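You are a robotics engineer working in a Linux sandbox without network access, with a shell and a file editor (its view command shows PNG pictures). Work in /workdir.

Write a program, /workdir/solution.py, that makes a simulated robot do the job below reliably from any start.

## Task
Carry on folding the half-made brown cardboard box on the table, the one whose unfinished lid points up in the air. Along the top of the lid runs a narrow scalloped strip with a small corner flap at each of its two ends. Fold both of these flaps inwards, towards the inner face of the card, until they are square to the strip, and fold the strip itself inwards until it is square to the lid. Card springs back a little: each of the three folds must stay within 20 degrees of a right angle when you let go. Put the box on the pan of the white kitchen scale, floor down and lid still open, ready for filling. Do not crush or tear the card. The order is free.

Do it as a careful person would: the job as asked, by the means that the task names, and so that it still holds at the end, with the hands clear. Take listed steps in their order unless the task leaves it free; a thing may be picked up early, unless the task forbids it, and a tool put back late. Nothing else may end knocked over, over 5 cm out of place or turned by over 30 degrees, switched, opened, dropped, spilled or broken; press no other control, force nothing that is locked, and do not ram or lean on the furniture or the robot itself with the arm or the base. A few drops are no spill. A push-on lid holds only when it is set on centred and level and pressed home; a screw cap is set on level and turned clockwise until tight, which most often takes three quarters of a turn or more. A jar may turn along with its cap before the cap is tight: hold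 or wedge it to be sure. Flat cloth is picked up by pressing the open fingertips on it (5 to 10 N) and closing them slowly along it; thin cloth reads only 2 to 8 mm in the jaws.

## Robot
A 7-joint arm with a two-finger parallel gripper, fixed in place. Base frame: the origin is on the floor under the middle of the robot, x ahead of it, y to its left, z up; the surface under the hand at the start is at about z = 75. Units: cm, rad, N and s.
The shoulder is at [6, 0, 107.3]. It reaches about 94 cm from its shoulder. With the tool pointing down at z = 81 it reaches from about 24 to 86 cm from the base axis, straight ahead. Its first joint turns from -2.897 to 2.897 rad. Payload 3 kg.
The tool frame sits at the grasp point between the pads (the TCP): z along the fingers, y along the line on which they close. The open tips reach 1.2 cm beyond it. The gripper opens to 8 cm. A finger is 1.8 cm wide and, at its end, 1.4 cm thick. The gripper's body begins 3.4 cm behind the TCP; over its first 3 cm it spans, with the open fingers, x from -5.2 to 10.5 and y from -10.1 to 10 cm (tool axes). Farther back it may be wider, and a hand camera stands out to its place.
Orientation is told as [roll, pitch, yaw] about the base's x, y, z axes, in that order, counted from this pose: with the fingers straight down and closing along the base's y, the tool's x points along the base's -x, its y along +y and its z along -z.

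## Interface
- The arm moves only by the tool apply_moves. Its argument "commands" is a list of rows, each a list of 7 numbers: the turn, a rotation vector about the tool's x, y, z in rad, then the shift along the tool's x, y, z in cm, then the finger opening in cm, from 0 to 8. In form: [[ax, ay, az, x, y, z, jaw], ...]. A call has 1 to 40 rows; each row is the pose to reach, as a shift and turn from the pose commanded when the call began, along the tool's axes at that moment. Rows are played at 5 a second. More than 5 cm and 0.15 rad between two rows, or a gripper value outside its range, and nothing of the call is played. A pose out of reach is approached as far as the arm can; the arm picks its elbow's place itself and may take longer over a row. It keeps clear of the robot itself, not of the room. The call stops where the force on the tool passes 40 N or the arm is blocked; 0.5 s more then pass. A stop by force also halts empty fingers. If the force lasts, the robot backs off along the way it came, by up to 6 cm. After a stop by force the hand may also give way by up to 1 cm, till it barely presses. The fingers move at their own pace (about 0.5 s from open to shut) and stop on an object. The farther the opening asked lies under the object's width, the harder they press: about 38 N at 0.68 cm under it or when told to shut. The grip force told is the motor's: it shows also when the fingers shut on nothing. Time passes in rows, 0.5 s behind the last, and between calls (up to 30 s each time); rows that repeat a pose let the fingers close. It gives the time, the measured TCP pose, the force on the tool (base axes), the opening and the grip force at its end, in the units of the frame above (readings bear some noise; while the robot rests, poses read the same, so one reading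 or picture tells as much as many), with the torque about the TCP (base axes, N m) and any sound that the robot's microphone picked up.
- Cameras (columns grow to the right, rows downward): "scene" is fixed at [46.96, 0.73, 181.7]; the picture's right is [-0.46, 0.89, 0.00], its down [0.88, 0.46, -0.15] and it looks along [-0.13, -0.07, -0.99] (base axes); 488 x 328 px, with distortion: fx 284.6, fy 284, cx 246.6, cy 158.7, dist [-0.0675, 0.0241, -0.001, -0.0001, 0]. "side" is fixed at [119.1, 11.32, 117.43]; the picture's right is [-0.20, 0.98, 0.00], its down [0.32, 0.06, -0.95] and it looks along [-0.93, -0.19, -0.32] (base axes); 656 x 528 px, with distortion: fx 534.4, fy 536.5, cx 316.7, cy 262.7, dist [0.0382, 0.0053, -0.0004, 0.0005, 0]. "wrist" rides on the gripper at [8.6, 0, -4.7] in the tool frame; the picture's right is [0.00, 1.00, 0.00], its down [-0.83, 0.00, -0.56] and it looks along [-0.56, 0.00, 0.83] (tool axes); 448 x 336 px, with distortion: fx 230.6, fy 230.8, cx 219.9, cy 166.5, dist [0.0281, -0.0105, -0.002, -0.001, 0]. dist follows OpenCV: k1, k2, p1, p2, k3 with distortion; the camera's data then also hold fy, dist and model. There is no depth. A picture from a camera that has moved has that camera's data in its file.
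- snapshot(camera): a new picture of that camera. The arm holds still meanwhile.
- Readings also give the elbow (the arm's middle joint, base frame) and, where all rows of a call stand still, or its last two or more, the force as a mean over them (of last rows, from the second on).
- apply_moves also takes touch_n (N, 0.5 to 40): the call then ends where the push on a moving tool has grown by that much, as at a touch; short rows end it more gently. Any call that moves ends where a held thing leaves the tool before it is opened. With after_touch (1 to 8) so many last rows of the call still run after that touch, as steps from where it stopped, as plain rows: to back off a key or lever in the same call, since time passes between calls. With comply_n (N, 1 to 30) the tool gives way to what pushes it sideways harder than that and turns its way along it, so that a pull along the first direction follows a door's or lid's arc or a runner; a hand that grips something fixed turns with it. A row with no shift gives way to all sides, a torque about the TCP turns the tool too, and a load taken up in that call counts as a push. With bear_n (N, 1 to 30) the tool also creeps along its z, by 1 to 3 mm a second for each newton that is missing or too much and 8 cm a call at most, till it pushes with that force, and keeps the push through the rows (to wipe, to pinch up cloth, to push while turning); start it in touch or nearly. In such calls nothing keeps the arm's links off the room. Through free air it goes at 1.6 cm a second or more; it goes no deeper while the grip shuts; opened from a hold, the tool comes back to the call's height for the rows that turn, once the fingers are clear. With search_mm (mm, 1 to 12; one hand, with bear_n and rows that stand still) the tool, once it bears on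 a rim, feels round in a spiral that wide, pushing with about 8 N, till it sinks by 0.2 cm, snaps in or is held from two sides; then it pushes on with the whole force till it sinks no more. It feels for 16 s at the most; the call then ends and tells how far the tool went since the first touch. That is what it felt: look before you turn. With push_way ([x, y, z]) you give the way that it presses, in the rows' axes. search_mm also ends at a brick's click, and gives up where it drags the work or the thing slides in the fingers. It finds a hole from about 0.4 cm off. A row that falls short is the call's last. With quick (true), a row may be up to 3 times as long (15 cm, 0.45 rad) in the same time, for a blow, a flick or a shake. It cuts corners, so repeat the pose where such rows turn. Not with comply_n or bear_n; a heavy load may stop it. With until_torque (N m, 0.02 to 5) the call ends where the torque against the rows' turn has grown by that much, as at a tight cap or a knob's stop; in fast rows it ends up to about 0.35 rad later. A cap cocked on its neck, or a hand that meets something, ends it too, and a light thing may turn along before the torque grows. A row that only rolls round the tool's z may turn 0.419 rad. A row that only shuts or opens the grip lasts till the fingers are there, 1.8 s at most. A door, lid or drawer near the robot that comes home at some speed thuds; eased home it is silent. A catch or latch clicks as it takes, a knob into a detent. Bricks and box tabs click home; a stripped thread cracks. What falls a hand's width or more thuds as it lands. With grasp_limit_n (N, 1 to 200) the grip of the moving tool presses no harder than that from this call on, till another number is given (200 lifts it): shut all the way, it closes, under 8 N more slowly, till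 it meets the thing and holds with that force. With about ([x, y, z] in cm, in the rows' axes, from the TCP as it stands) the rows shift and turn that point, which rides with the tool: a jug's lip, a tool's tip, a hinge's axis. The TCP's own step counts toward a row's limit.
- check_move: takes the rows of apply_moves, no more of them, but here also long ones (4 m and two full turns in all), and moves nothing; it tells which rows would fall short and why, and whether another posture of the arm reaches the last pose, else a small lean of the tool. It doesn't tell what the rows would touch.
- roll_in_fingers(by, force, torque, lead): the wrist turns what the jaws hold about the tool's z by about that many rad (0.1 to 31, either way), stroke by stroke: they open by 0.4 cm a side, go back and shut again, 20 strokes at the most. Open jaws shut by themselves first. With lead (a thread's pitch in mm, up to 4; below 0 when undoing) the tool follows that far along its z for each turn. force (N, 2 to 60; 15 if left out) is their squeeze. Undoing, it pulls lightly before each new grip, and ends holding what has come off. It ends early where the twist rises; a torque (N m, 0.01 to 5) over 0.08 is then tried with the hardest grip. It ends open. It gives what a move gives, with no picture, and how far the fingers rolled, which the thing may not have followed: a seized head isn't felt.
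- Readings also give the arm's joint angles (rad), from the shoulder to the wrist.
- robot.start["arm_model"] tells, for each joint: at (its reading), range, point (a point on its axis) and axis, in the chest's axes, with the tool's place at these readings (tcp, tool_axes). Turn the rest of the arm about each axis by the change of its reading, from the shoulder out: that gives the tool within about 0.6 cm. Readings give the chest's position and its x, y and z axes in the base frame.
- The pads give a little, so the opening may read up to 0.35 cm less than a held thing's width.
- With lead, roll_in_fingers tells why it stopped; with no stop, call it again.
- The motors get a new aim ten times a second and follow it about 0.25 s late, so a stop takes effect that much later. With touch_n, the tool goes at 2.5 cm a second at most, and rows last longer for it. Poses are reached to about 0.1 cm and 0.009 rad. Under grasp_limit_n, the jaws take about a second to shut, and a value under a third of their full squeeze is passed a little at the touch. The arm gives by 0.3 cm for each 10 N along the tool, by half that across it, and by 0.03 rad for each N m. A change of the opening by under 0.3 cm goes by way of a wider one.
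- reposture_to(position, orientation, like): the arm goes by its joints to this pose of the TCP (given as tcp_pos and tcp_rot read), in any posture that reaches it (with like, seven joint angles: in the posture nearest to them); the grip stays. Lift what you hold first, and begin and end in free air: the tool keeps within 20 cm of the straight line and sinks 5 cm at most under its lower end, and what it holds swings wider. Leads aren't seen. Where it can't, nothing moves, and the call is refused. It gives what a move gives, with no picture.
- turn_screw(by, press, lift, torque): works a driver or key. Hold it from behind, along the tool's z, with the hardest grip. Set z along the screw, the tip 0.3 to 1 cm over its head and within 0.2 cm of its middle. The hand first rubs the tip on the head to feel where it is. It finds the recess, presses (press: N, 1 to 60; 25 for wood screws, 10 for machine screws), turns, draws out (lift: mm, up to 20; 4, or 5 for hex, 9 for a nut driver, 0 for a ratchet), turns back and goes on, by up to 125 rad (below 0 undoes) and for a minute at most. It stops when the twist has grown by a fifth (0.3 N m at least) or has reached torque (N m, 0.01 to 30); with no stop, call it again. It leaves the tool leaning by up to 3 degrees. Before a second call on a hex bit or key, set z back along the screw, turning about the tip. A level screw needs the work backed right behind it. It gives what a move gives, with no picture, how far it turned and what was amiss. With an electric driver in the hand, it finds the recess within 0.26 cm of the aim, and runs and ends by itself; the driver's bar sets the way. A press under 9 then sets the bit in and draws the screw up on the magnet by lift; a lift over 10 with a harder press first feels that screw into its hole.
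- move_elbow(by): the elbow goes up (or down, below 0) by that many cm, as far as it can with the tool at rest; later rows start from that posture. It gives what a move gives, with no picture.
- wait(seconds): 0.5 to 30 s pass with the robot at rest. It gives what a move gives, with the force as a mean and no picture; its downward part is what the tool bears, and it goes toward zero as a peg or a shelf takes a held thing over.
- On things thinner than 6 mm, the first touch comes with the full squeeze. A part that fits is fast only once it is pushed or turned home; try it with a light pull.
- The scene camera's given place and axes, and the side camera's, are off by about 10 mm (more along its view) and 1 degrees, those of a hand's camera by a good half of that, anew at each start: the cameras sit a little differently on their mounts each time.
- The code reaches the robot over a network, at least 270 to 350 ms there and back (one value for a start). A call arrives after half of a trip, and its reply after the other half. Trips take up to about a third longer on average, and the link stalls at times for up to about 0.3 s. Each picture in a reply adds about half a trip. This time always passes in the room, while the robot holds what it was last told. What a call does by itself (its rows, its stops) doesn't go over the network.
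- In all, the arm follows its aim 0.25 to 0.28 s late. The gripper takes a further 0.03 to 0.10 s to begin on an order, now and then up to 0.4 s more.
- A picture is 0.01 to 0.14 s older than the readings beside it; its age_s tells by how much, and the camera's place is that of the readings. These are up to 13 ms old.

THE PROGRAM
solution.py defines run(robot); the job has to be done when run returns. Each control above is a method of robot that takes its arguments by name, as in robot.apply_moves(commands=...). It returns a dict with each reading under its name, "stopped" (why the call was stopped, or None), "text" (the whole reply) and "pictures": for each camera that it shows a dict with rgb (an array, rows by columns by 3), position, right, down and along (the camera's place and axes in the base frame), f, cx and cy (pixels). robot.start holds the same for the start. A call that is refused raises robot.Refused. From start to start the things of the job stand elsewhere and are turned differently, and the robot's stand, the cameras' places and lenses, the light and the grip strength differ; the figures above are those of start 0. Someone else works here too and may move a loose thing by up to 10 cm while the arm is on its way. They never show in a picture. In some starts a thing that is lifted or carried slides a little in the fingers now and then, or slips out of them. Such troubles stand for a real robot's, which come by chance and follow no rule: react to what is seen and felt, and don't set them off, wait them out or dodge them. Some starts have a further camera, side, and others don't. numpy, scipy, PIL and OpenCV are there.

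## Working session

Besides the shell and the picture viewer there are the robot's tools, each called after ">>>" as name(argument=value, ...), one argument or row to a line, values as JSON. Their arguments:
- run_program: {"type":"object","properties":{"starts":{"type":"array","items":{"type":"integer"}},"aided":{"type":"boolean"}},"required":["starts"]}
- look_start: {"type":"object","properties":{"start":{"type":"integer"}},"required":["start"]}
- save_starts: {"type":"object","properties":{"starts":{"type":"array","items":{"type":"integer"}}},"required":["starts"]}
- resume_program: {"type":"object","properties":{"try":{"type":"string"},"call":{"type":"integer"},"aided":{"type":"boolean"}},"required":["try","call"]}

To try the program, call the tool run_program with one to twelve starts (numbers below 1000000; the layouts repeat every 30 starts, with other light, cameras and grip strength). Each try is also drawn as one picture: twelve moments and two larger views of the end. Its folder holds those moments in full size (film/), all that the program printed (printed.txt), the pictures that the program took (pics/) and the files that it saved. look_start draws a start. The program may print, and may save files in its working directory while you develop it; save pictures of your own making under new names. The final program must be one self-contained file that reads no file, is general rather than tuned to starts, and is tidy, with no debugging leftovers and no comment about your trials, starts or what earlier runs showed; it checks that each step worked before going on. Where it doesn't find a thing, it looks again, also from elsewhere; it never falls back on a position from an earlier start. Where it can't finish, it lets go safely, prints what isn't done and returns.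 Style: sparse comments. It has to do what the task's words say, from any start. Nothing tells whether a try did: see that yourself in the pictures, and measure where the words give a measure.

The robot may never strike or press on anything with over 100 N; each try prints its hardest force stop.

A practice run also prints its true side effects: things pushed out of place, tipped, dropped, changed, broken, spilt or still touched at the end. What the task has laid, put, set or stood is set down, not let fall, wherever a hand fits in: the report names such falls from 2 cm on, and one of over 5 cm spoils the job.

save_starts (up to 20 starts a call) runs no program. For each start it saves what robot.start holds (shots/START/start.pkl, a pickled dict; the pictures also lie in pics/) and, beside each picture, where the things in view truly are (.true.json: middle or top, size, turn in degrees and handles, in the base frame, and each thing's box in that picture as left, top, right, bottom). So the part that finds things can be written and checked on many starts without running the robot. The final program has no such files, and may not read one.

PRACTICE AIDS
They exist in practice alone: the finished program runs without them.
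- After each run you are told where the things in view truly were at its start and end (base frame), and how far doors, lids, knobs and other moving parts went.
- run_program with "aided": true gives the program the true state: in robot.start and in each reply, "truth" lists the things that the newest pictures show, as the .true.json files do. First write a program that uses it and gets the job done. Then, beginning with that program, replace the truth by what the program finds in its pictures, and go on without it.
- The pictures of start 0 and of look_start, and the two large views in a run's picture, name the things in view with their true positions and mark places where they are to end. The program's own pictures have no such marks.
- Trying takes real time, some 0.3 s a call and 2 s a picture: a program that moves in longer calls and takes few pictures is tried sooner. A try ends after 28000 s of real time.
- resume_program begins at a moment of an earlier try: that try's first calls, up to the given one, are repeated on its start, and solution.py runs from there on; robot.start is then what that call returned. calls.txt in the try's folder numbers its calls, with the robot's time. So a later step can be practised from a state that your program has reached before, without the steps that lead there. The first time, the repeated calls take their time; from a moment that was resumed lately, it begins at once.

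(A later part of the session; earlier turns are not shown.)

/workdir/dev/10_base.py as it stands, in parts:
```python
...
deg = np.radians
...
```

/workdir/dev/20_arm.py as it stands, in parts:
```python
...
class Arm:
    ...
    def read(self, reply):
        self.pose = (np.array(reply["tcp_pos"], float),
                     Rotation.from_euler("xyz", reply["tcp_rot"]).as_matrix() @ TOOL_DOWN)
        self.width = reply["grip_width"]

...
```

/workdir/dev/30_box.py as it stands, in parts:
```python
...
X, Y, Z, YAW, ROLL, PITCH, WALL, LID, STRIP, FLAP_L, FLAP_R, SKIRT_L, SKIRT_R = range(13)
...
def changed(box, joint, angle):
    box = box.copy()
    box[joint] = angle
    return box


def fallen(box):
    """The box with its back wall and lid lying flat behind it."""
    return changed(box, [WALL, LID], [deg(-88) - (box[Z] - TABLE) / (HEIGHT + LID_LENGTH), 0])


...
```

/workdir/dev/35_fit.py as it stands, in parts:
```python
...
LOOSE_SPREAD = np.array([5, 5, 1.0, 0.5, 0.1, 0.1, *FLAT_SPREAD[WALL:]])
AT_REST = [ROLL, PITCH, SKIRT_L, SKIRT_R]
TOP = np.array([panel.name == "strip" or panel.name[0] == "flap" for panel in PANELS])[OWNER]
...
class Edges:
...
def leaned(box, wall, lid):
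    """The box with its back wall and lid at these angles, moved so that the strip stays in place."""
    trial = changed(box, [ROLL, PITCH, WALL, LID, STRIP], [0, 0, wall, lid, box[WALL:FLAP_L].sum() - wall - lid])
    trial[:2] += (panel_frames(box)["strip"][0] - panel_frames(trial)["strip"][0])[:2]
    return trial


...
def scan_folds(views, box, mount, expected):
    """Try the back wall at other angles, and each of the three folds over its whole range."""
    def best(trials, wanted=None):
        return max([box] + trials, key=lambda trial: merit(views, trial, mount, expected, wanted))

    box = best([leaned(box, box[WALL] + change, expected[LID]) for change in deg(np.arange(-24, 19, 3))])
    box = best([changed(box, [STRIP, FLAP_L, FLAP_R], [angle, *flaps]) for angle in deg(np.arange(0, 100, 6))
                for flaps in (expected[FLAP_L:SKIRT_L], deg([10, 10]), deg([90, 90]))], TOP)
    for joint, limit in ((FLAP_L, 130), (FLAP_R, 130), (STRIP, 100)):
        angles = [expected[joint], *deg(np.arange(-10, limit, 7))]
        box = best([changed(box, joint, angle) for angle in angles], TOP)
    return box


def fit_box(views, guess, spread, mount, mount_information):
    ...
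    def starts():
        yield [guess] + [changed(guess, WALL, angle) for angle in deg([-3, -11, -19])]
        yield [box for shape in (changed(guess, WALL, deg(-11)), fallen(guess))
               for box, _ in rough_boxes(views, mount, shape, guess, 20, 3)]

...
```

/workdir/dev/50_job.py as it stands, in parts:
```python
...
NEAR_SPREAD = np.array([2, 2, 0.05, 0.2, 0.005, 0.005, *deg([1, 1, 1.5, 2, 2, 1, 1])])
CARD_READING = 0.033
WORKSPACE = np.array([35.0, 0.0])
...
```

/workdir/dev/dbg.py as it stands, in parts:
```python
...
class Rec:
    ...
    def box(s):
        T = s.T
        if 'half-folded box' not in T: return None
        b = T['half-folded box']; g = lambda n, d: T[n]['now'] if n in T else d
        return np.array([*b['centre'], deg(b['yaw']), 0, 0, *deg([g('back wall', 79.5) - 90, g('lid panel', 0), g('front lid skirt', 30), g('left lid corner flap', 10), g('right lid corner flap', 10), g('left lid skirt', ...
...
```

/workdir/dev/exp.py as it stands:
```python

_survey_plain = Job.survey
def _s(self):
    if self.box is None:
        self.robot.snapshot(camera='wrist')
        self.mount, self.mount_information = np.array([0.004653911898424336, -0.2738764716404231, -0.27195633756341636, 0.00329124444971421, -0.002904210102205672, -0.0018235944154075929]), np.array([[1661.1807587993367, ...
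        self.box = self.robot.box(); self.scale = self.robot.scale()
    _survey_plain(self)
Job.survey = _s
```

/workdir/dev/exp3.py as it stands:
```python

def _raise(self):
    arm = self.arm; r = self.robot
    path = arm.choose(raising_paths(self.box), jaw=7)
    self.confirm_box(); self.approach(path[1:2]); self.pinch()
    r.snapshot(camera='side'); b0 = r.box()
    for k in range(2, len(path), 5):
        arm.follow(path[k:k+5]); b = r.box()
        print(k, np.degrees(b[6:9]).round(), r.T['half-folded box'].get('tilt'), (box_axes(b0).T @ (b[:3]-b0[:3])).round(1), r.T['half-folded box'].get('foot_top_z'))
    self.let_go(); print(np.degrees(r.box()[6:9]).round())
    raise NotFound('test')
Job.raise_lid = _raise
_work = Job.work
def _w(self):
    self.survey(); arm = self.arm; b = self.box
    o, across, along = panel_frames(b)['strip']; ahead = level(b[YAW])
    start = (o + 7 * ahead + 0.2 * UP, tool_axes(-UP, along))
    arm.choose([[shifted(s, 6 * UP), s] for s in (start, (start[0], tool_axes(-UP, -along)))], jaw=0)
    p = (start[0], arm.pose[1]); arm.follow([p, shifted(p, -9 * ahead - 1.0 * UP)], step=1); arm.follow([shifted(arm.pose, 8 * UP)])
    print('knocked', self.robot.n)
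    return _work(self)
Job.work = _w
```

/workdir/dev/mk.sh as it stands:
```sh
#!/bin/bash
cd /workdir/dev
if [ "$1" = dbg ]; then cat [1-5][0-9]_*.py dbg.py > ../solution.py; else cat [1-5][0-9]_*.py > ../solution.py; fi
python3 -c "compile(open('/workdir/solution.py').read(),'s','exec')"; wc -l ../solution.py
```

View /tmp/a.png

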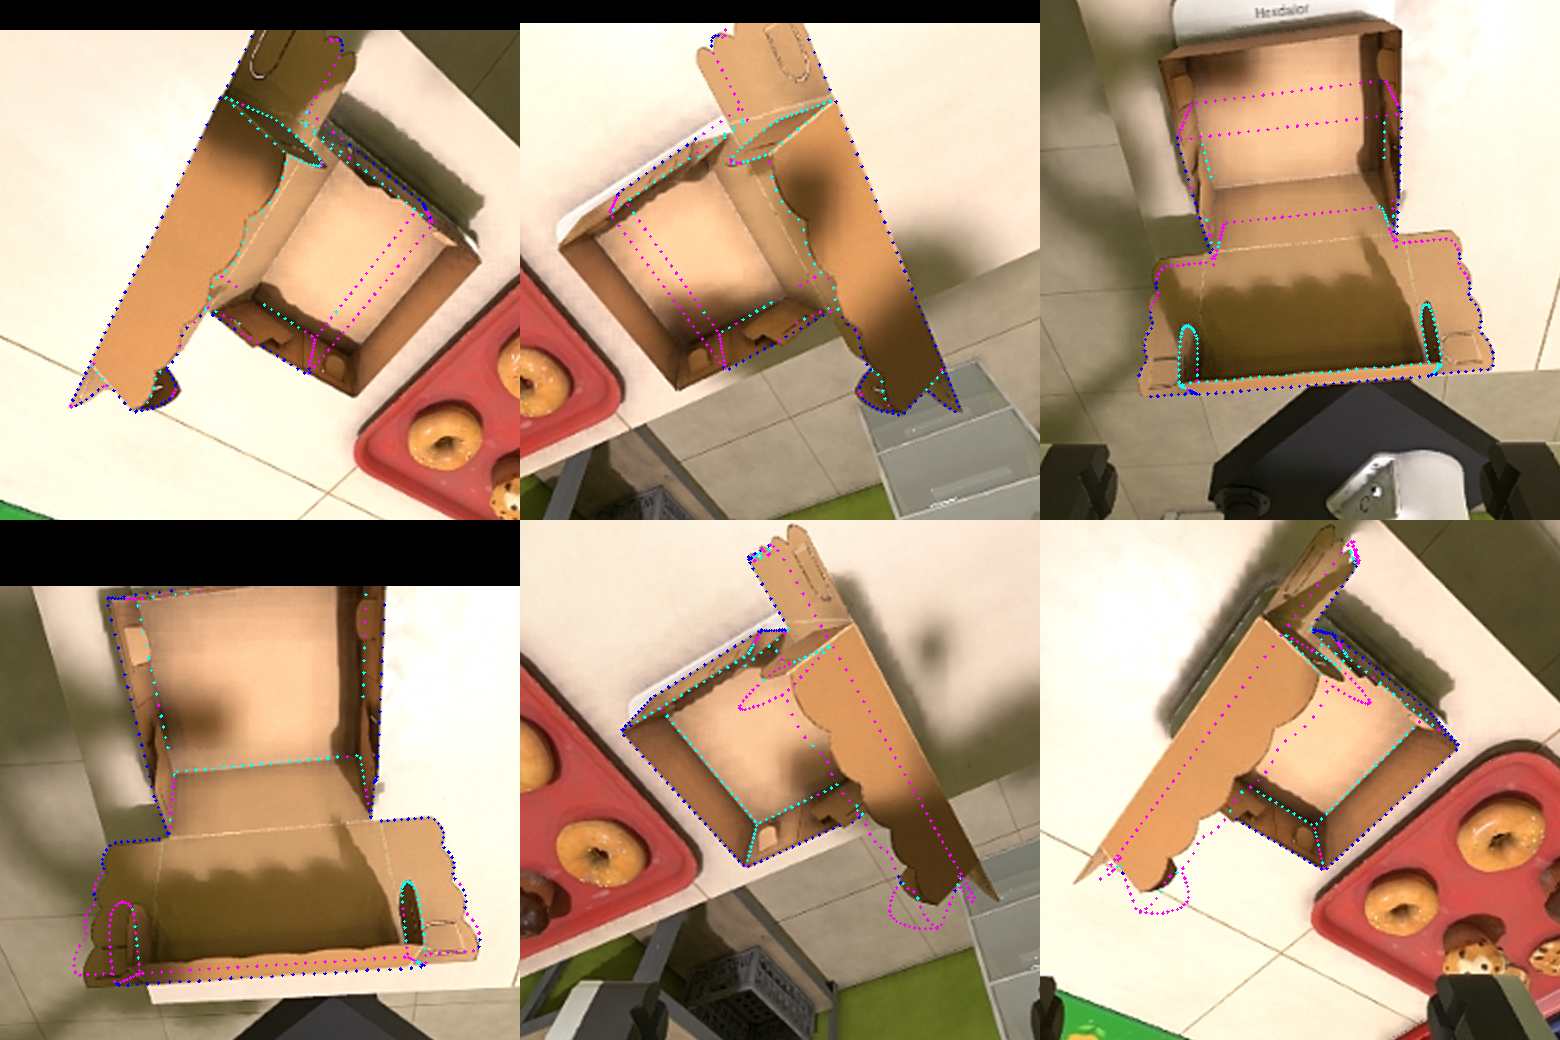

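```bash
cd /workdir/dev; python3 - <<'E'
s=open('35_fit.py').read()
s=s.replace("""    box = best([leaned(box, box[WALL] + change, expected[LID]) for change in deg(np.arange(-24, 19, 3))])
""","""    box = best([leaned(box, box[WALL] + change, lid) for change in deg(np.arange(-36, 19, 3))
                for lid in (max(expected[LID], deg(10)), deg(2))])
""")
s=s.replace("""        yield [guess] + [changed(guess, WALL, angle) for angle in deg([-3, -11, -19])]
        yield [box for shape in (changed(guess, WALL, deg(-11)), fallen(guess))
""","""        yield [guess] + [changed(guess, [WALL, LID], lean) for lean in USUAL_LEANS]
        yield [box for shape in (changed(guess, [WALL, LID], deg([-11, 8])), fallen(guess))
""")
s=s.replace("""AT_REST = [""","""USUAL_LEANS = deg([(-4, 3), (-11, 3), (-19, 3), (-27, 3), (-6, 14), (-13, 14), (-21, 17)])
AT_REST = [""")
open('35_fit.py','w').write(s)
E
sed -i 's/CARD_READING = 0.033/CARD_READING = 0.03/' 50_job.py
python3 t17.py 058_start28:20 058_start28:26; cat h1.py; nproc; (time EXP=done python3 h1.py 046 058 055) 2>&1 | tail -20
```

```text
058_start28:20 fit [-27.   2.  81.  90.  89.] truth [-27.   2.  82.  90.  90.] from truth [-27.   2.  81.  90.  89.] ev 556.0 554.8 [np.float64(0.95), np.float64(0.95), np.float64(0.95)] [np.float64(0.95), np.float64(0.94), np.float64(0.95)]
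058_start28:26 fit [-27.   2.  81.  89.  90.] truth [-27.   2.  82.  90.  90.] from truth [-27.   2.  81.  89.  90.] ev 502.9 501.4 [np.float64(0.97), np.float64(0.95), np.float64(0.93)] [np.float64(0.98), np.float64(0.94), np.float64(0.93)]
import os; os.environ['OMP_NUM_THREADS']=os.environ['OPENBLAS_NUM_THREADS']='1'
exec(open('t17.py').read().split("if __name__")[0])
import time, multiprocessing as mp
cv2.setNumThreads(1)
def one(a):
    name,S=a; t0=time.time(); V,(b,m,I)=refit(S); dt=time.time()-t0; t=S[-1]['box']
    tb,tm,_=refine(V,t,LOOSE_SPREAD,S[-1]['mount'],S[-1]['MI'],[5,3,3])
    return name,S[-1]['n'],b,t,tb,evidence(V,b,m),evidence(V,tb,tm),min(outline_match(v,b,m) for v in V),dt
if __name__=='__main__':
    names=sorted(os.path.basename(os.path.dirname(p)) for a in sys.argv[1:] for p in glob.glob(f'/workdir/runs/{a}*/rec.pkl'))
    jobs=[(n,S) for n in names for S in surveys(n) if S[-1]['box'] is not None and abs(S[-1]['box'][WALL])<.6 and S[-1]['box'][LID]<1 and S[-1]['box'][STRIP]>0]
    R=mp.Pool(os.cpu_count()).map(one,jobs,1); bad=0
    for name,n,b,t,tb,e,te,m,dt in R:
        d=np.degrees(b-t)[8:11]
        if np.abs(d).max()>6.5 or te>e+15 or m<.68:
            bad+=1; print(name,n,'fit',np.degrees(b[6:11]).round(),'true',np.degrees(t[6:11]).round(),'ft',np.degrees(tb[8:11]).round(),'ev %.0f %.0f m %.2f'%(e,te,m))
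    print(len(R),'surveys',bad,'listed; time mean %.1f max %.1f'%(np.mean([r[-1] for r in R]),max(r[-1] for r in R)))
2
73 surveys 0 listed; time mean 4.4 max 6.0

real	2m44.791s
user	5m24.592s
sys	0m1.437s
```

```bash
cd /workdir/dev; sed -i 's/-9 \* ahead - 1.0 \* UP)\]/-8 * ahead - 0.6 * UP), shifted(p, -14 * ahead - 3.5 * UP)]/' exp3.py; ./mk.sh dbg; cat exp.py exp3.py >> ../solution.py
```

```text
1179 ../solution.py
```

>>> resume_program(
  try="047_start28",
  call=121,
  aided=true,
)

```text
start 28: the program ran to its end; ended at 388 s after 51 calls; force stops 0; side effects: none; picture: runs/059_start28/film.png
truly, at the start (base frame, cm): right lid corner flap middle [43.9, 15.9, 95.9], turned to 10.0 degrees (shut 90.0, open 0.0); left lid corner flap middle [56.7, -0.4, 95.9], turned to 10.0 degrees (shut 90.0, open 0.0); front lid skirt middle [50.0, 7.5, 96.0], turned to 30.0 degrees (shut 90.0, open 0.0); half-folded box middle [56.9, 12.9, 75.0], turned 38.0 degrees; kitchen scale pan top [36.9, 51.1, 76.8], turned -45.0 degrees; lid right locking tongue middle [43.1, 15.6, 92.2], turned to -0.0 degrees (shut 11.0, open 0.0); right lid skirt middle [43.9, 16.1, 87.5], turned to -0.0 degrees (shut 90.0, open 0.0); kitchen scale tare button middle [33.4, 39.8, 76.9], slid to -0.0 (shut 0.0, open 0.2)
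truly, at the end (base frame, cm): right lid corner flap middle [17.5, 43.2, 79.9], turned to 90.1 degrees (shut 90.0, open 0.0); left lid corner flap middle [29.4, 31.9, 79.9], turned to 89.9 degrees (shut 90.0, open 0.0); front lid skirt middle [22.8, 36.8, 77.9], turned to 27.6 degrees (shut 90.0, open 0.0); half-folded box middle [41.6, 56.5, 76.9], turned 46.0 degrees; kitchen scale pan top [36.9, 51.1, 76.8], turned -45.0 degrees; back right locking tongue middle [33.3, 59.5, 81.3], turned to -0.0 degrees (shut 25.0, open 0.0); back left locking tongue middle [44.9, 48.4, 81.3], turned to 0.0 degrees (shut 25.0, open 0.0); front right locking tongue middle [38.6, 64.2, 81.4], turned to 25.0 degrees (shut 25.0, open 0.0); front left locking tongue middle [49.4, 53.9, 81.4], turned to 25.0 degrees (shut 25.0, open 0.0); right wall middle [35.8, 62.0, 80.2], turned to 89.9 degrees (shut 90.0, open 0.0); left wall middle [47.3, 51.0, 80.2], turned to 90.1 degrees (shut 90.0, open 0.0); front wall middle [45.7, 60.8, 80.4], turned to 90.0 degrees (shut 90.0, open 0.0); back right corner flap middle [29.7, 55.2, 79.7], turned to 92.9 degrees (shut 90.0, open 0.0); front right corner flap middle [38.0, 64.1, 80.4], turned to 89.8 degrees (shut 90.0, open 0.0); back left corner flap middle [40.8, 44.6, 79.7], turned to 93.1 degrees (shut 90.0, open 0.0); front left corner flap middle [49.3, 53.3, 80.4], turned to 90.2 degrees (shut 90.0, open 0.0)
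truly, parts that move: right lid corner flap turns from 90 (shut) to 0 (open) degrees: 10 at the start, 10 to 90.2 on the way, 90.1 at the end; left lid corner flap turns from 90 (shut) to 0 (open) degrees: 10 at the start, 10 to 90 on the way, 89.9 at the end; front lid skirt turns from 90 (shut) to 0 (open) degrees: 30 at the start, 15.4 to 91.4 on the way, 27.6 at the end; lid right locking tongue turns from 11 (shut) to 0 (open) degrees: -0 at the start, -0.5 to -0 on the way, -0.5 at the end; right lid skirt turns from 90 (shut) to 0 (open) degrees: -0 at the start, -1.4 to -0 on the way, -0.2 at the end; kitchen scale tare button slides from 0 (shut) to 2 (open) mm: -0 at the start, -0 to -0 on the way, -0 at the end; lid left locking tongue turns from 11 (shut) to 0 (open) degrees: -0 at the start, -0.1 to -0 on the way, -0 at the end; lid panel turns from 90 (shut) to 0 (open) degrees: 13.1 at the start, -5.9 to 21 on the way, 13.3 at the end
S 7 -13 13 81 89 89 err 0.1 1 m 0.92
knocked 12
S 26 -90 -9 82 90 89 err 0.1 1 m 0.77
2 [-98.  14.  85.] 3 [ 1.3 -0.2 -0.9] [76.8, 77.7]
7 [-83.  15.  75.] 1 [ 1.3 -0.3 -1.3] [76.8, 77.1]
12 [-74.  16.  69.] 1 [ 1.2 -0.1 -1.2] [76.8, 77.2]
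17 [-69.  14.  65.] 4 [ 1.8 -0.1 -0.8] [76.8, 78.0]
22 [-66.  13.  62.] 8 [ 3.  -0.2 -0.4] [76.8, 78.9]
27 [-66.  12.  62.] 13 [ 4.6 -0.1  0.1] [76.8, 79.8]
32 [-70.  12.  63.] 21 [ 6.9 -0.2  0.3] [76.2, 80.8]
37 [-68.  10.  62.] 25 [ 8.8 -0.3 -0.2] [75.3, 80.6]
42 [-43.  10.  49.] 11 [ 8.9 -0.  -0.9] [76.0, 78.7]
47 [-22.  10.  39.] 2 [ 9.1 -0.2 -1.2] [76.7, 77.3]
52 [-17.  20.  26.] 1 [ 8.9 -0.  -1.2] [76.8, 77.1]
57 [-8. 21. 15.] 1 [ 9.  -0.1 -1.3] [76.8, 77.1]
62 [-12.  14.  25.] 2 [ 9.  -0.2 -1.2] [76.6, 77.5]
67 [-19.  13.  30.] 5 [ 8.8 -0.2 -1.1] [76.5, 77.8]
[-83.  13.  32.]
Stopping, as test.
Not done: raising the lid, which has fallen back.
```

```bash
cd /workdir/dev; ./mk.sh dbg
```

```text
1179 ../solution.py
```

>>> run_program(
  starts=[30,31,33,34,35,36],
)

```text
start 30: the program ran to its end; ended at 304 s after 133 calls; force stops 0; side effects: none; picture: runs/060_start30/film.png
truly, at the start (base frame, cm): right lid corner flap middle [41.8, -2.5, 95.9], turned to 10.0 degrees (shut 90.0, open 0.0); left lid corner flap middle [25.9, -15.7, 95.9], turned to 10.0 degrees (shut 90.0, open 0.0); front lid skirt middle [33.6, -8.8, 96.0], turned to 30.0 degrees (shut 90.0, open 0.0); half-folded box middle [39.2, -15.6, 75.0], turned -50.0 degrees; kitchen scale pan top [65.5, 10.0, 76.8], turned -90.0 degrees; lid right locking tongue middle [41.5, -1.8, 92.2], turned to -0.0 degrees (shut 11.0, open 0.0); lid panel middle [33.8, -9.1, 88.0], turned to -0.0 degrees (shut 90.0, open 0.0); right lid skirt middle [42.0, -2.5, 87.5], turned to -0.0 degrees (shut 90.0, open 0.0); lid left locking tongue middle [25.2, -15.3, 92.2], turned to -0.0 degrees (shut 11.0, open 0.0); left lid skirt middle [25.8, -15.9, 87.5], turned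 to -0.0 degrees (shut 90.0, open 0.0); front right locking tongue middle [47.2, -13.5, 79.6], turned to 25.0 degrees (shut 25.0, open 0.0); front right corner flap middle [47.2, -13.0, 78.5], turned to 90.0 degrees (shut 90.0, open 0.0); front wall middle [43.0, -20.2, 78.5], turned to 90.0 degrees (shut 90.0, open 0.0); right wall middle [45.4, -10.5, 78.3], turned to 90.0 degrees (shut 90.0, open 0.0); front left locking tongue middle [35.7, -23.0, 79.6], turned to 25.0 degrees (shut 25.0, open 0.0); back right corner flap middle [42.6, -7.6, 78.8], turned to 93.0 degrees (shut 90.0, open 0.0)
truly, at the end (base frame, cm): right lid corner flap middle [60.3, 17.9, 94.2], turned to 89.7 degrees (shut 90.0, open 0.0); left lid corner flap middle [60.4, 1.5, 94.2], turned to 89.4 degrees (shut 90.0, open 0.0); front lid skirt middle [59.9, 9.7, 96.4], turned to 80.8 degrees (shut 90.0, open 0.0); half-folded box middle [65.5, 9.7, 76.8], turned 0.0 degrees; kitchen scale pan top [65.5, 10.0, 76.8], turned -90.0 degrees; lid left locking tongue middle [57.9, -0.9, 94.1], turned to -0.0 degrees (shut 11.0, open 0.0); lid right locking tongue middle [57.8, 20.3, 94.1], turned to -0.0 degrees (shut 11.0, open 0.0); lid panel middle [57.9, 9.7, 89.8], turned to 10.1 degrees (shut 90.0, open 0.0); left lid skirt middle [58.0, -0.8, 89.4], turned to -0.0 degrees (shut 90.0, open 0.0); right lid skirt middle [57.9, 20.2, 89.4], turned to -0.0 degrees (shut 90.0, open 0.0); front left locking tongue middle [69.1, 2.3, 81.4], turned to 25.0 degrees (shut 25.0, open 0.0); front right locking tongue middle [69.0, 17.2, 81.4], turned to 25.0 degrees (shut 25.0, open 0.0); back left locking tongue middle [62.1, 1.7, 81.2], turned to -0.0 degrees (shut 25.0, open 0.0); front wall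 middle [71.5, 9.8, 80.3], turned to 90.0 degrees (shut 90.0, open 0.0); back left corner flap middle [61.5, 2.0, 80.6], turned to 93.0 degrees (shut 90.0, open 0.0); front left corner flap middle [68.7, 1.9, 80.3], turned to 89.9 degrees (shut 90.0, open 0.0)
truly, parts that move: right lid corner flap turns from 90 (shut) to 0 (open) degrees: 10 at the start, 10 to 90.1 on the way, 89.7 at the end; left lid corner flap turns from 90 (shut) to 0 (open) degrees: 10 at the start, 10 to 89.8 on the way, 89.4 at the end; front lid skirt turns from 90 (shut) to 0 (open) degrees: 30 at the start, 28.2 to 91.3 on the way, 80.8 at the end; lid right locking tongue turns from 11 (shut) to 0 (open) degrees: -0 at the start, -0 to -0 on the way, -0 at the end; lid panel turns from 90 (shut) to 0 (open) degrees: -0 at the start, -0 to 20.5 on the way, 10.1 at the end; right lid skirt turns from 90 (shut) to 0 (open) degrees: -0 at the start, -0 to -0 on the way, -0 at the end; lid left locking tongue turns from 11 (shut) to 0 (open) degrees: -0 at the start, -0 to -0 on the way, -0 at the end; left lid skirt turns from 90 (shut) to 0 (open) degrees: -0 at the start, -0 to -0 on the way, -0 at the end
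S 6 -10 -1 30 10 10  m 0.82
S 22 -5 2 30 10 10  m 0.86
S 40 -6 3 29 11 89  m 0.85
  pinch 47 0.06
S 58 -5 1 29 90 89  m 0.88
S 72 -11 10 84 89 89  m 0.87
  scale 78 None
  pinch 91 0.03
Looking again, as the fingers shut on nothing.
S 104 -11 10 83 88 89  m 0.91
  scale 110 None
  pinch 119 0.07
  hover 122 True {} 0.07 38.0
  down 124 82.77
S 133 -12 10 81 88 89  m 0.93
Done: the three folds are square and the box stands on the scale.

start 31: the program ran to its end; ended at 491 s after 204 calls; force stops 0; side effects: none; picture: runs/060_start31/film.png
truly, at the start (base frame, cm): right lid corner flap middle [61.2, 16.8, 95.9], turned to 10.0 degrees (shut 90.0, open 0.0); left lid corner flap middle [40.5, 17.3, 95.9], turned to 10.0 degrees (shut 90.0, open 0.0); front lid skirt middle [50.8, 17.4, 96.0], turned to 30.0 degrees (shut 90.0, open 0.0); half-folded box middle [50.6, 8.6, 75.0], turned -91.0 degrees; kitchen scale pan top [47.7, 54.8, 76.8], turned -45.0 degrees; lid left locking tongue middle [40.2, 18.1, 92.2], turned to -0.0 degrees (shut 11.0, open 0.0); left lid skirt middle [40.3, 17.2, 87.5], turned to -0.0 degrees (shut 90.0, open 0.0); lid panel middle [50.8, 17.0, 88.0], turned to -0.0 degrees (shut 90.0, open 0.0); lid right locking tongue middle [61.5, 17.6, 92.2], turned to -0.0 degrees (shut 11.0, open 0.0); right lid skirt middle [61.3, 16.7, 87.5], turned to -0.0 degrees (shut 90.0, open 0.0); back left locking tongue middle [42.7, 12.3, 79.4], turned to 0.0 degrees (shut 25.0, open 0.0); back left corner flap middle [43.0, 12.8, 78.8], turned to 93.0 degrees (shut 90.0, open 0.0); kitchen scale tare button middle [44.2, 43.6, 76.9], slid to -0.0 (shut 0.0, open 0.2); back wall middle [50.8, 15.3, 78.5], turned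 to 79.5 degrees (shut 90.0, open 0.0)
truly, at the end (base frame, cm): right lid corner flap middle [61.9, 20.7, 78.3], turned to 90.2 degrees (shut 90.0, open 0.0); left lid corner flap middle [46.3, 25.3, 80.5], turned to 89.8 degrees (shut 90.0, open 0.0); front lid skirt middle [54.7, 25.1, 79.2], turned to 82.5 degrees (shut 90.0, open 0.0); half-folded box middle [47.1, 0.8, 76.1], turned -106.0 degrees; kitchen scale pan top [47.1, 55.3, 76.8], turned -49.0 degrees; back left corner flap middle [42.7, 11.7, 79.9], turned to 93.0 degrees (shut 90.0, open 0.0); back left locking tongue middle [41.1, 6.3, 81.6], turned to 0.0 degrees (shut 25.0, open 0.0); left wall middle [39.9, 2.9, 80.5], turned to 90.5 degrees (shut 90.0, open 0.0); lid panel middle [52.6, 19.1, 76.7], turned to 1.2 degrees (shut 90.0, open 0.0); left lid skirt middle [42.8, 21.6, 76.6], turned to -43.2 degrees (shut 90.0, open 0.0); front left locking tongue middle [39.6, -0.6, 81.6], turned to 25.0 degrees (shut 25.0, open 0.0); lid left locking tongue middle [44.1, 26.2, 76.8], turned to -0.1 degrees (shut 11.0, open 0.0); back wall middle [49.8, 9.9, 76.3], turned to 2.2 degrees (shut 90.0, open 0.0); front left corner flap middle [39.3, -0.1, 80.6], turned to 91.0 degrees (shut 90.0, open 0.0); back right corner flap middle [57.4, 7.4, 77.9], turned to 93.0 degrees (shut 90.0, open 0.0); back right locking tongue middle [56.2, 1.8, 79.4], turned to -0.0 degrees (shut 25.0, open 0.0)
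truly, parts that move: right lid corner flap turns from 90 (shut) to 0 (open) degrees: 10 at the start, 9.6 to 90.8 on the way, 90.2 at the end; left lid corner flap turns from 90 (shut) to 0 (open) degrees: 10 at the start, 10 to 90.4 on the way, 89.8 at the end; front lid skirt turns from 90 (shut) to 0 (open) degrees: 30 at the start, 28.2 to 90.8 on the way, 82.5 at the end; lid left locking tongue turns from 11 (shut) to 0 (open) degrees: -0 at the start, -0.2 to -0 on the way, -0.1 at the end; left lid skirt turns from 90 (shut) to 0 (open) degrees: -0 at the start, -51.8 to 2.7 on the way, -43.2 at the end; lid panel turns from 90 (shut) to 0 (open) degrees: -0 at the start, -0 to 24.2 on the way, 1.2 at the end; lid right locking tongue turns from 11 (shut) to 0 (open) degrees: -0 at the start, -0.3 to -0 on the way, -0.1 at the end; right lid skirt turns from 90 (shut) to 0 (open) degrees: -0 at the start, -0.1 to 4.8 on the way, 4.8 at the end
S 6 -10 0 29 10 9  m 0.83
S 21 -6 3 30 9 10  m 0.80
S 39 -5 2 29 9 90  m 0.83
  pinch 50 0.05
S 61 -6 2 30 90 89  m 0.86
S 75 -12 17 82 90 90  m 0.85
  scale 81 None
  down 93 83.25
Looking again, as the box met something on its way.
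S 108 -100 5 84 90 90  m 0.81
Looking again, as the box is not where it was.
S 120 -99 5 84 90 90  m 0.83
Looking again, as the box is not where it was.
S 132 -99 5 84 90 90  m 0.81
Looking again, as the box is not where it was.
S 144 -99 5 84 90 90  m 0.82
  pinch 154 0.05
S 178 -97 18 64 90 92  m 0.62
  pinch 188 0.03
Looking again, as the fingers shut on nothing.
S 204 -92 9 79 89 91  m 0.62
Not done: raising the lid, which has fallen back.

start 33: the program ran to its end; ended at 282 s after 128 calls; force stops 0; side effects: none; picture: runs/060_start33/film.png
truly, at the start (base frame, cm): right lid corner flap middle [61.0, 16.2, 95.9], turned to 10.0 degrees (shut 90.0, open 0.0); left lid corner flap middle [51.7, 34.7, 95.9], turned to 10.0 degrees (shut 90.0, open 0.0); front lid skirt middle [56.7, 25.6, 96.0], turned to 30.0 degrees (shut 90.0, open 0.0); half-folded box middle [48.8, 21.6, 75.0], turned -153.0 degrees; kitchen scale pan top [42.8, 49.9, 76.8], turned -45.0 degrees; lid right locking tongue middle [61.8, 16.2, 92.2], turned to -0.0 degrees (shut 11.0, open 0.0); right lid skirt middle [60.9, 15.9, 87.5], turned to -0.0 degrees (shut 90.0, open 0.0); lid panel middle [56.3, 25.4, 88.0], turned to -0.0 degrees (shut 90.0, open 0.0); lid left locking tongue middle [52.2, 35.3, 92.2], turned to -0.0 degrees (shut 11.0, open 0.0); front right locking tongue middle [49.0, 13.4, 79.6], turned to 25.0 degrees (shut 25.0, open 0.0); front right corner flap middle [49.5, 13.3, 78.5], turned to 90.0 degrees (shut 90.0, open 0.0); left lid skirt middle [51.5, 34.8, 87.5], turned to -0.0 degrees (shut 90.0, open 0.0); right wall middle [52.4, 14.5, 78.3], turned to 90.0 degrees (shut 90.0, open 0.0); back right corner flap middle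 [55.8, 16.5, 78.8], turned to 93.0 degrees (shut 90.0, open 0.0); front wall middle [43.4, 19.0, 78.5], turned to 90.0 degrees (shut 90.0, open 0.0)
truly, at the end (base frame, cm): right lid corner flap middle [51.5, 47.1, 93.9], turned to 89.5 degrees (shut 90.0, open 0.0); left lid corner flap middle [39.8, 58.6, 93.9], turned to 90.9 degrees (shut 90.0, open 0.0); front lid skirt middle [45.7, 53.0, 96.1], turned to 80.8 degrees (shut 90.0, open 0.0); half-folded box middle [42.8, 50.0, 76.8], turned -135.0 degrees; kitchen scale pan top [42.8, 49.9, 76.8], turned -45.0 degrees; lid left locking tongue middle [39.8, 62.1, 94.1], turned to 0.0 degrees (shut 11.0, open 0.0); lid panel middle [47.6, 54.9, 89.8], turned to 17.1 degrees (shut 90.0, open 0.0); lid right locking tongue middle [54.9, 47.2, 94.1], turned to 0.0 degrees (shut 11.0, open 0.0); left lid skirt middle [40.1, 62.3, 89.3], turned to 0.0 degrees (shut 90.0, open 0.0); right lid skirt middle [55.1, 47.6, 89.3], turned to 0.0 degrees (shut 90.0, open 0.0); front left locking tongue middle [35.0, 52.7, 81.4], turned to 25.0 degrees (shut 25.0, open 0.0); back left locking tongue middle [39.5, 58.1, 81.2], turned to 0.0 degrees (shut 25.0, open 0.0); front left corner flap middle [35.0, 53.3, 80.3], turned to 90.0 degrees (shut 90.0, open 0.0); front wall middle [38.6, 45.7, 80.3], turned to 90.0 degrees (shut 90.0, open 0.0); left wall middle [37.1, 55.6, 80.1], turned to 90.0 degrees (shut 90.0, open 0.0); back left corner flap middle [40.1, 58.3, 80.7], turned to 93.0 degrees (shut 90.0, open 0.0)
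truly, parts that move: right lid corner flap turns from 90 (shut) to 0 (open) degrees: 10 at the start, 7.6 to 90.7 on the way, 89.5 at the end; left lid corner flap turns from 90 (shut) to 0 (open) degrees: 10 at the start, 10 to 90.9 on the way, 90.9 at the end; front lid skirt turns from 90 (shut) to 0 (open) degrees: 30 at the start, 28.7 to 91 on the way, 80.8 at the end; lid right locking tongue turns from 11 (shut) to 0 (open) degrees: -0 at the start, -0 to -0 on the way, 0 at the end; right lid skirt turns from 90 (shut) to 0 (open) degrees: -0 at the start, -0 to -0 on the way, 0 at the end; lid panel turns from 90 (shut) to 0 (open) degrees: -0 at the start, -0 to 26.2 on the way, 17.1 at the end; lid left locking tongue turns from 11 (shut) to 0 (open) degrees: -0 at the start, -0 to -0 on the way, 0 at the end; front right locking tongue turns from 25 (shut) to 0 (open) degrees: 25 at the start, 25 to 25 on the way, 25 at the end
S 6 -11 0 31 9 10  m 0.86
S 21 -6 3 30 10 9  m 0.87
  pinch 32 0.03
Looking again, as the fingers shut on nothing.
S 42 -6 2 30 10 8  m 0.89
S 60 -9 2 29 10 90  m 0.87
  pinch 67 0.06
S 78 -7 1 27 90 90  m 0.85
S 92 -13 21 84 90 89  m 0.85
  scale 98 None
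  pinch 110 0.05
  hover 113 True {} 0.05 31.2
  down 119 82.67
S 128 -13 17 80 90 89  m 0.86
Done: the three folds are square and the box stands on the scale.

start 34: the program ran to its end; ended at 261 s after 105 calls; force stops 0; side effects: none; picture: runs/060_start34/film.png
truly, at the start (base frame, cm): right lid corner flap middle [47.1, 9.4, 95.9], turned to 10.0 degrees (shut 90.0, open 0.0); left lid corner flap middle [67.7, 11.6, 95.9], turned to 10.0 degrees (shut 90.0, open 0.0); front lid skirt middle [57.5, 10.1, 96.0], turned to 30.0 degrees (shut 90.0, open 0.0); half-folded box middle [56.5, 18.9, 75.0], turned 96.0 degrees; kitchen scale pan top [38.5, 59.8, 76.8], turned -45.0 degrees; lid right locking tongue middle [46.9, 8.6, 92.2], turned to -0.0 degrees (shut 11.0, open 0.0); right lid skirt middle [46.9, 9.5, 87.5], turned to -0.0 degrees (shut 90.0, open 0.0); lid panel middle [57.4, 10.5, 88.0], turned to -0.0 degrees (shut 90.0, open 0.0); lid left locking tongue middle [68.1, 10.9, 92.2], turned to -0.0 degrees (shut 11.0, open 0.0); back right locking tongue middle [48.9, 14.5, 79.4], turned to -0.0 degrees (shut 25.0, open 0.0); back right corner flap middle [49.3, 14.1, 78.8], turned to 93.0 degrees (shut 90.0, open 0.0); right wall middle [48.5, 18.0, 78.3], turned to 90.0 degrees (shut 90.0, open 0.0); left lid skirt middle [67.9, 11.8, 87.5], turned to -0.0 degrees (shut 90.0, open 0.0); front right corner flap middle [48.4, 21.1, 78.5], turned to 90.0 degrees (shut 90.0, open 0.0); back wall middle [57.2, 12.3, 78.5], turned to 79.5 degrees (shut 90.0, open 0.0)
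truly, at the end (base frame, cm): right lid corner flap middle [47.6, 56.7, 93.9], turned to 89.5 degrees (shut 90.0, open 0.0); left lid corner flap middle [36.2, 68.5, 93.9], turned to 89.9 degrees (shut 90.0, open 0.0); front lid skirt middle [42.0, 62.7, 96.1], turned to 81.5 degrees (shut 90.0, open 0.0); half-folded box middle [39.0, 59.8, 76.8], turned -136.0 degrees; kitchen scale pan top [38.5, 59.8, 76.8], turned -45.0 degrees; lid left locking tongue middle [36.3, 71.9, 94.1], turned to 0.0 degrees (shut 11.0, open 0.0); lid panel middle [43.9, 64.6, 89.8], turned to 15.8 degrees (shut 90.0, open 0.0); lid right locking tongue middle [51.1, 56.7, 94.1], turned to 0.0 degrees (shut 11.0, open 0.0); left lid skirt middle [36.6, 72.1, 89.4], turned to 0.0 degrees (shut 90.0, open 0.0); right lid skirt middle [51.3, 57.0, 89.4], turned to 0.0 degrees (shut 90.0, open 0.0); front left locking tongue middle [31.3, 62.7, 81.4], turned to 25.0 degrees (shut 25.0, open 0.0); front wall middle [34.7, 55.6, 80.3], turned to 90.0 degrees (shut 90.0, open 0.0); front left corner flap middle [31.3, 63.2, 80.3], turned to 90.0 degrees (shut 90.0, open 0.0); front right locking tongue middle [41.7, 52.0, 81.4], turned to 25.0 degrees (shut 25.0, open 0.0); back left locking tongue middle [35.9, 67.9, 81.2], turned to -0.0 degrees (shut 25.0, open 0.0); left wall middle [33.4, 65.5, 80.1], turned to 90.0 degrees (shut 90.0, open 0.0)
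truly, parts that move: right lid corner flap turns from 90 (shut) to 0 (open) degrees: 10 at the start, 8.8 to 89.8 on the way, 89.5 at the end; left lid corner flap turns from 90 (shut) to 0 (open) degrees: 10 at the start, 10 to 91 on the way, 89.9 at the end; front lid skirt turns from 90 (shut) to 0 (open) degrees: 30 at the start, 30 to 91 on the way, 81.5 at the end; lid right locking tongue turns from 11 (shut) to 0 (open) degrees: -0 at the start, -0 to -0 on the way, 0 at the end; right lid skirt turns from 90 (shut) to 0 (open) degrees: -0 at the start, -0 to -0 on the way, 0 at the end; lid panel turns from 90 (shut) to 0 (open) degrees: -0 at the start, -0 to 24.3 on the way, 15.8 at the end; lid left locking tongue turns from 11 (shut) to 0 (open) degrees: -0 at the start, -0 to -0 on the way, 0 at the end; back right locking tongue turns from 25 (shut) to 0 (open) degrees: -0 at the start, -0 to -0 on the way, 0 at the end
S 6 -10 0 30 10 10  m 0.68
S 21 -5 3 30 11 9  m 0.75
  pinch 32 0.05
S 43 -6 4 31 10 90  m 0.74
  pinch 50 0.06
S 61 -6 3 30 89 90  m 0.73
S 75 -12 18 83 89 93  m 0.82
  scale 82 None
  pinch 90 0.07
  hover 94 True {} 0.07 40.9
  down 96 82.63
S 105 -12 15 81 90 90  m 0.85
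Done: the three folds are square and the box stands on the scale.

start 35: the program ran to its end; ended at 235 s after 100 calls; force stops 0; side effects: none; picture: runs/060_start35/film.png
truly, at the start (base frame, cm): right lid corner flap middle [35.3, 14.2, 95.9], turned to 10.0 degrees (shut 90.0, open 0.0); left lid corner flap middle [48.9, 29.8, 95.9], turned to 10.0 degrees (shut 90.0, open 0.0); front lid skirt middle [42.3, 21.7, 96.0], turned to 30.0 degrees (shut 90.0, open 0.0); half-folded box middle [35.7, 27.5, 75.0], turned 139.0 degrees; kitchen scale pan top [41.8, 56.0, 76.8], turned -45.0 degrees; lid right locking tongue middle [35.6, 13.5, 92.2], turned to -0.0 degrees (shut 11.0, open 0.0); right lid skirt middle [35.0, 14.1, 87.5], turned to -0.0 degrees (shut 90.0, open 0.0); lid panel middle [42.0, 22.0, 88.0], turned to -0.0 degrees (shut 90.0, open 0.0); lid left locking tongue middle [49.6, 29.5, 92.2], turned to -0.0 degrees (shut 11.0, open 0.0); back right locking tongue middle [33.1, 19.2, 79.4], turned to -0.0 degrees (shut 25.0, open 0.0); back right corner flap middle [33.6, 19.1, 78.8], turned to 93.0 degrees (shut 90.0, open 0.0); left lid skirt middle [48.9, 30.0, 87.5], turned to -0.0 degrees (shut 90.0, open 0.0)
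truly, at the end (base frame, cm): right lid corner flap middle [50.9, 53.4, 94.0], turned to 89.7 degrees (shut 90.0, open 0.0); left lid corner flap middle [39.3, 65.0, 94.0], turned to 89.3 degrees (shut 90.0, open 0.0); front lid skirt middle [45.3, 59.4, 96.2], turned to 81.7 degrees (shut 90.0, open 0.0); half-folded box middle [41.9, 56.0, 76.8], turned -135.0 degrees; kitchen scale pan top [41.8, 56.0, 76.8], turned -45.0 degrees; lid left locking tongue middle [39.3, 68.5, 94.1], turned to 0.0 degrees (shut 11.0, open 0.0); lid panel middle [47.0, 61.1, 89.8], turned to 14.7 degrees (shut 90.0, open 0.0); lid right locking tongue middle [54.4, 53.5, 94.1], turned to 0.0 degrees (shut 11.0, open 0.0); left lid skirt middle [39.5, 68.5, 89.4], turned to 0.0 degrees (shut 90.0, open 0.0); right lid skirt middle [54.4, 53.7, 89.4], turned to 0.0 degrees (shut 90.0, open 0.0); front left locking tongue middle [34.1, 58.7, 81.4], turned to 25.0 degrees (shut 25.0, open 0.0); front wall middle [37.6, 51.7, 80.3], turned to 90.0 degrees (shut 90.0, open 0.0); front left corner flap middle [34.1, 59.3, 80.3], turned to 90.0 degrees (shut 90.0, open 0.0); back left locking tongue middle [38.7, 64.1, 81.2], turned to 0.0 degrees (shut 25.0, open 0.0); left wall middle [36.2, 61.6, 80.1], turned to 90.0 degrees (shut 90.0, open 0.0); front right locking tongue middle [44.7, 48.2, 81.4], turned to 25.0 degrees (shut 25.0, open 0.0)
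truly, parts that move: right lid corner flap turns from 90 (shut) to 0 (open) degrees: 10 at the start, 9.5 to 90.5 on the way, 89.7 at the end; left lid corner flap turns from 90 (shut) to 0 (open) degrees: 10 at the start, 9.3 to 89.8 on the way, 89.3 at the end; front lid skirt turns from 90 (shut) to 0 (open) degrees: 30 at the start, 29 to 91.2 on the way, 81.7 at the end; lid right locking tongue turns from 11 (shut) to 0 (open) degrees: -0 at the start, -0 to -0 on the way, 0 at the end; right lid skirt turns from 90 (shut) to 0 (open) degrees: -0 at the start, -0 to -0 on the way, 0 at the end; lid panel turns from 90 (shut) to 0 (open) degrees: -0 at the start, -0 to 23.7 on the way, 14.7 at the end; lid left locking tongue turns from 11 (shut) to 0 (open) degrees: -0 at the start, -0 to -0 on the way, 0 at the end; back right locking tongue turns from 25 (shut) to 0 (open) degrees: -0 at the start, -0 to -0 on the way, -0 at the end
S 6 -11 1 30 10 8  m 0.82
S 21 -5 4 30 9 9  m 0.79
  pinch 28 0.06
S 39 -7 7 29 9 89  m 0.82
  pinch 46 0.06
S 57 -8 6 29 89 90  m 0.81
S 71 -12 16 82 88 89  m 0.88
  scale 77 None
  pinch 85 0.06
  hover 89 True {} 0.06 40.9
  down 91 82.65
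S 100 -13 14 82 88 88  m 0.82
Done: the three folds are square and the box stands on the scale.

start 36: the program ran to its end; ended at 164 s after 78 calls; force stops 0; side effects: none; picture: runs/060_start36/film.png
truly, at the start (base frame, cm): right lid corner flap middle [42.5, 60.6, 95.9], turned to 10.0 degrees (shut 90.0, open 0.0); left lid corner flap middle [49.1, 41.0, 95.9], turned to 10.0 degrees (shut 90.0, open 0.0); front lid skirt middle [45.5, 50.7, 96.0], turned to 30.0 degrees (shut 90.0, open 0.0); half-folded box middle [53.8, 53.5, 75.0], turned 19.0 degrees; kitchen scale pan top [25.0, 74.7, 76.8], turned 0.0 degrees
truly, at the end (base frame, cm): right lid corner flap middle [45.0, 61.3, 96.0], turned to 10.2 degrees (shut 90.0, open 0.0); left lid corner flap middle [52.6, 44.3, 95.2], turned to 90.7 degrees (shut 90.0, open 0.0); front lid skirt middle [48.0, 51.4, 96.2], turned to 29.7 degrees (shut 90.0, open 0.0); half-folded box middle [54.0, 53.5, 75.0], turned 19.0 degrees; kitchen scale pan top [25.0, 74.7, 76.8], turned 0.0 degrees; lid right locking tongue middle [43.7, 61.2, 92.4], turned to -0.0 degrees (shut 11.0, open 0.0); lid left locking tongue middle [50.7, 41.1, 92.4], turned to -0.0 degrees (shut 11.0, open 0.0); lid panel middle [47.4, 51.2, 88.1], turned to 2.9 degrees (shut 90.0, open 0.0); right lid skirt middle [44.0, 61.1, 87.7], turned to -0.0 degrees (shut 90.0, open 0.0); left lid skirt middle [50.9, 41.2, 87.7], turned to -0.0 degrees (shut 90.0, open 0.0); back wall middle [48.0, 51.4, 78.5], turned to 84.3 degrees (shut 90.0, open 0.0); back left locking tongue middle [53.3, 44.8, 79.4], turned to 0.0 degrees (shut 25.0, open 0.0); back right corner flap middle [48.0, 59.5, 78.6],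 turned to 93.0 degrees (shut 90.0, open 0.0); back left corner flap middle [53.1, 45.0, 78.6], turned to 93.0 degrees (shut 90.0, open 0.0); right wall middle [51.4, 61.0, 78.3], turned to 90.0 degrees (shut 90.0, open 0.0); front right locking tongue middle [54.9, 61.7, 79.6], turned to 25.0 degrees (shut 25.0, open 0.0)
truly, parts that move: right lid corner flap turns from 90 (shut) to 0 (open) degrees: 10 at the start, 10 to 10.2 on the way, 10.2 at the end; left lid corner flap turns from 90 (shut) to 0 (open) degrees: 10 at the start, 10 to 90.8 on the way, 90.7 at the end; front lid skirt turns from 90 (shut) to 0 (open) degrees: 30 at the start, 26.5 to 30 on the way, 29.7 at the end; lid left locking tongue turns from 11 (shut) to 0 (open) degrees: -0 at the start, -0 to -0 on the way, -0 at the end; lid right locking tongue turns from 11 (shut) to 0 (open) degrees: -0 at the start, -0 to -0 on the way, -0 at the end; lid panel turns from 90 (shut) to 0 (open) degrees: -0 at the start, -0 to 7.5 on the way, 2.9 at the end; left lid skirt turns from 90 (shut) to 0 (open) degrees: -0 at the start, -0 to -0 on the way, -0 at the end; right lid skirt turns from 90 (shut) to 0 (open) degrees: -0 at the start, -0 to -0 on the way, -0 at the end
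S 6 -10 -1 29 10 9  m 0.82
S 21 -5 3 30 10 12  m 0.87
S 27 -5 4 28 10 12  m 0.84
  pinch 38 0.03
Looking again, as the fingers shut on nothing.
S 48 -6 4 28 10 12  m 0.87
  pinch 55 0.06
S 66 -5 1 29 89 12  m 0.88
  scale 72 None
S 78 -5 2 29 89 12  m 0.87
Not done: folding the right corner flap square.
Not done: folding the strip square.
Not done: putting the box on the scale's pan.
```

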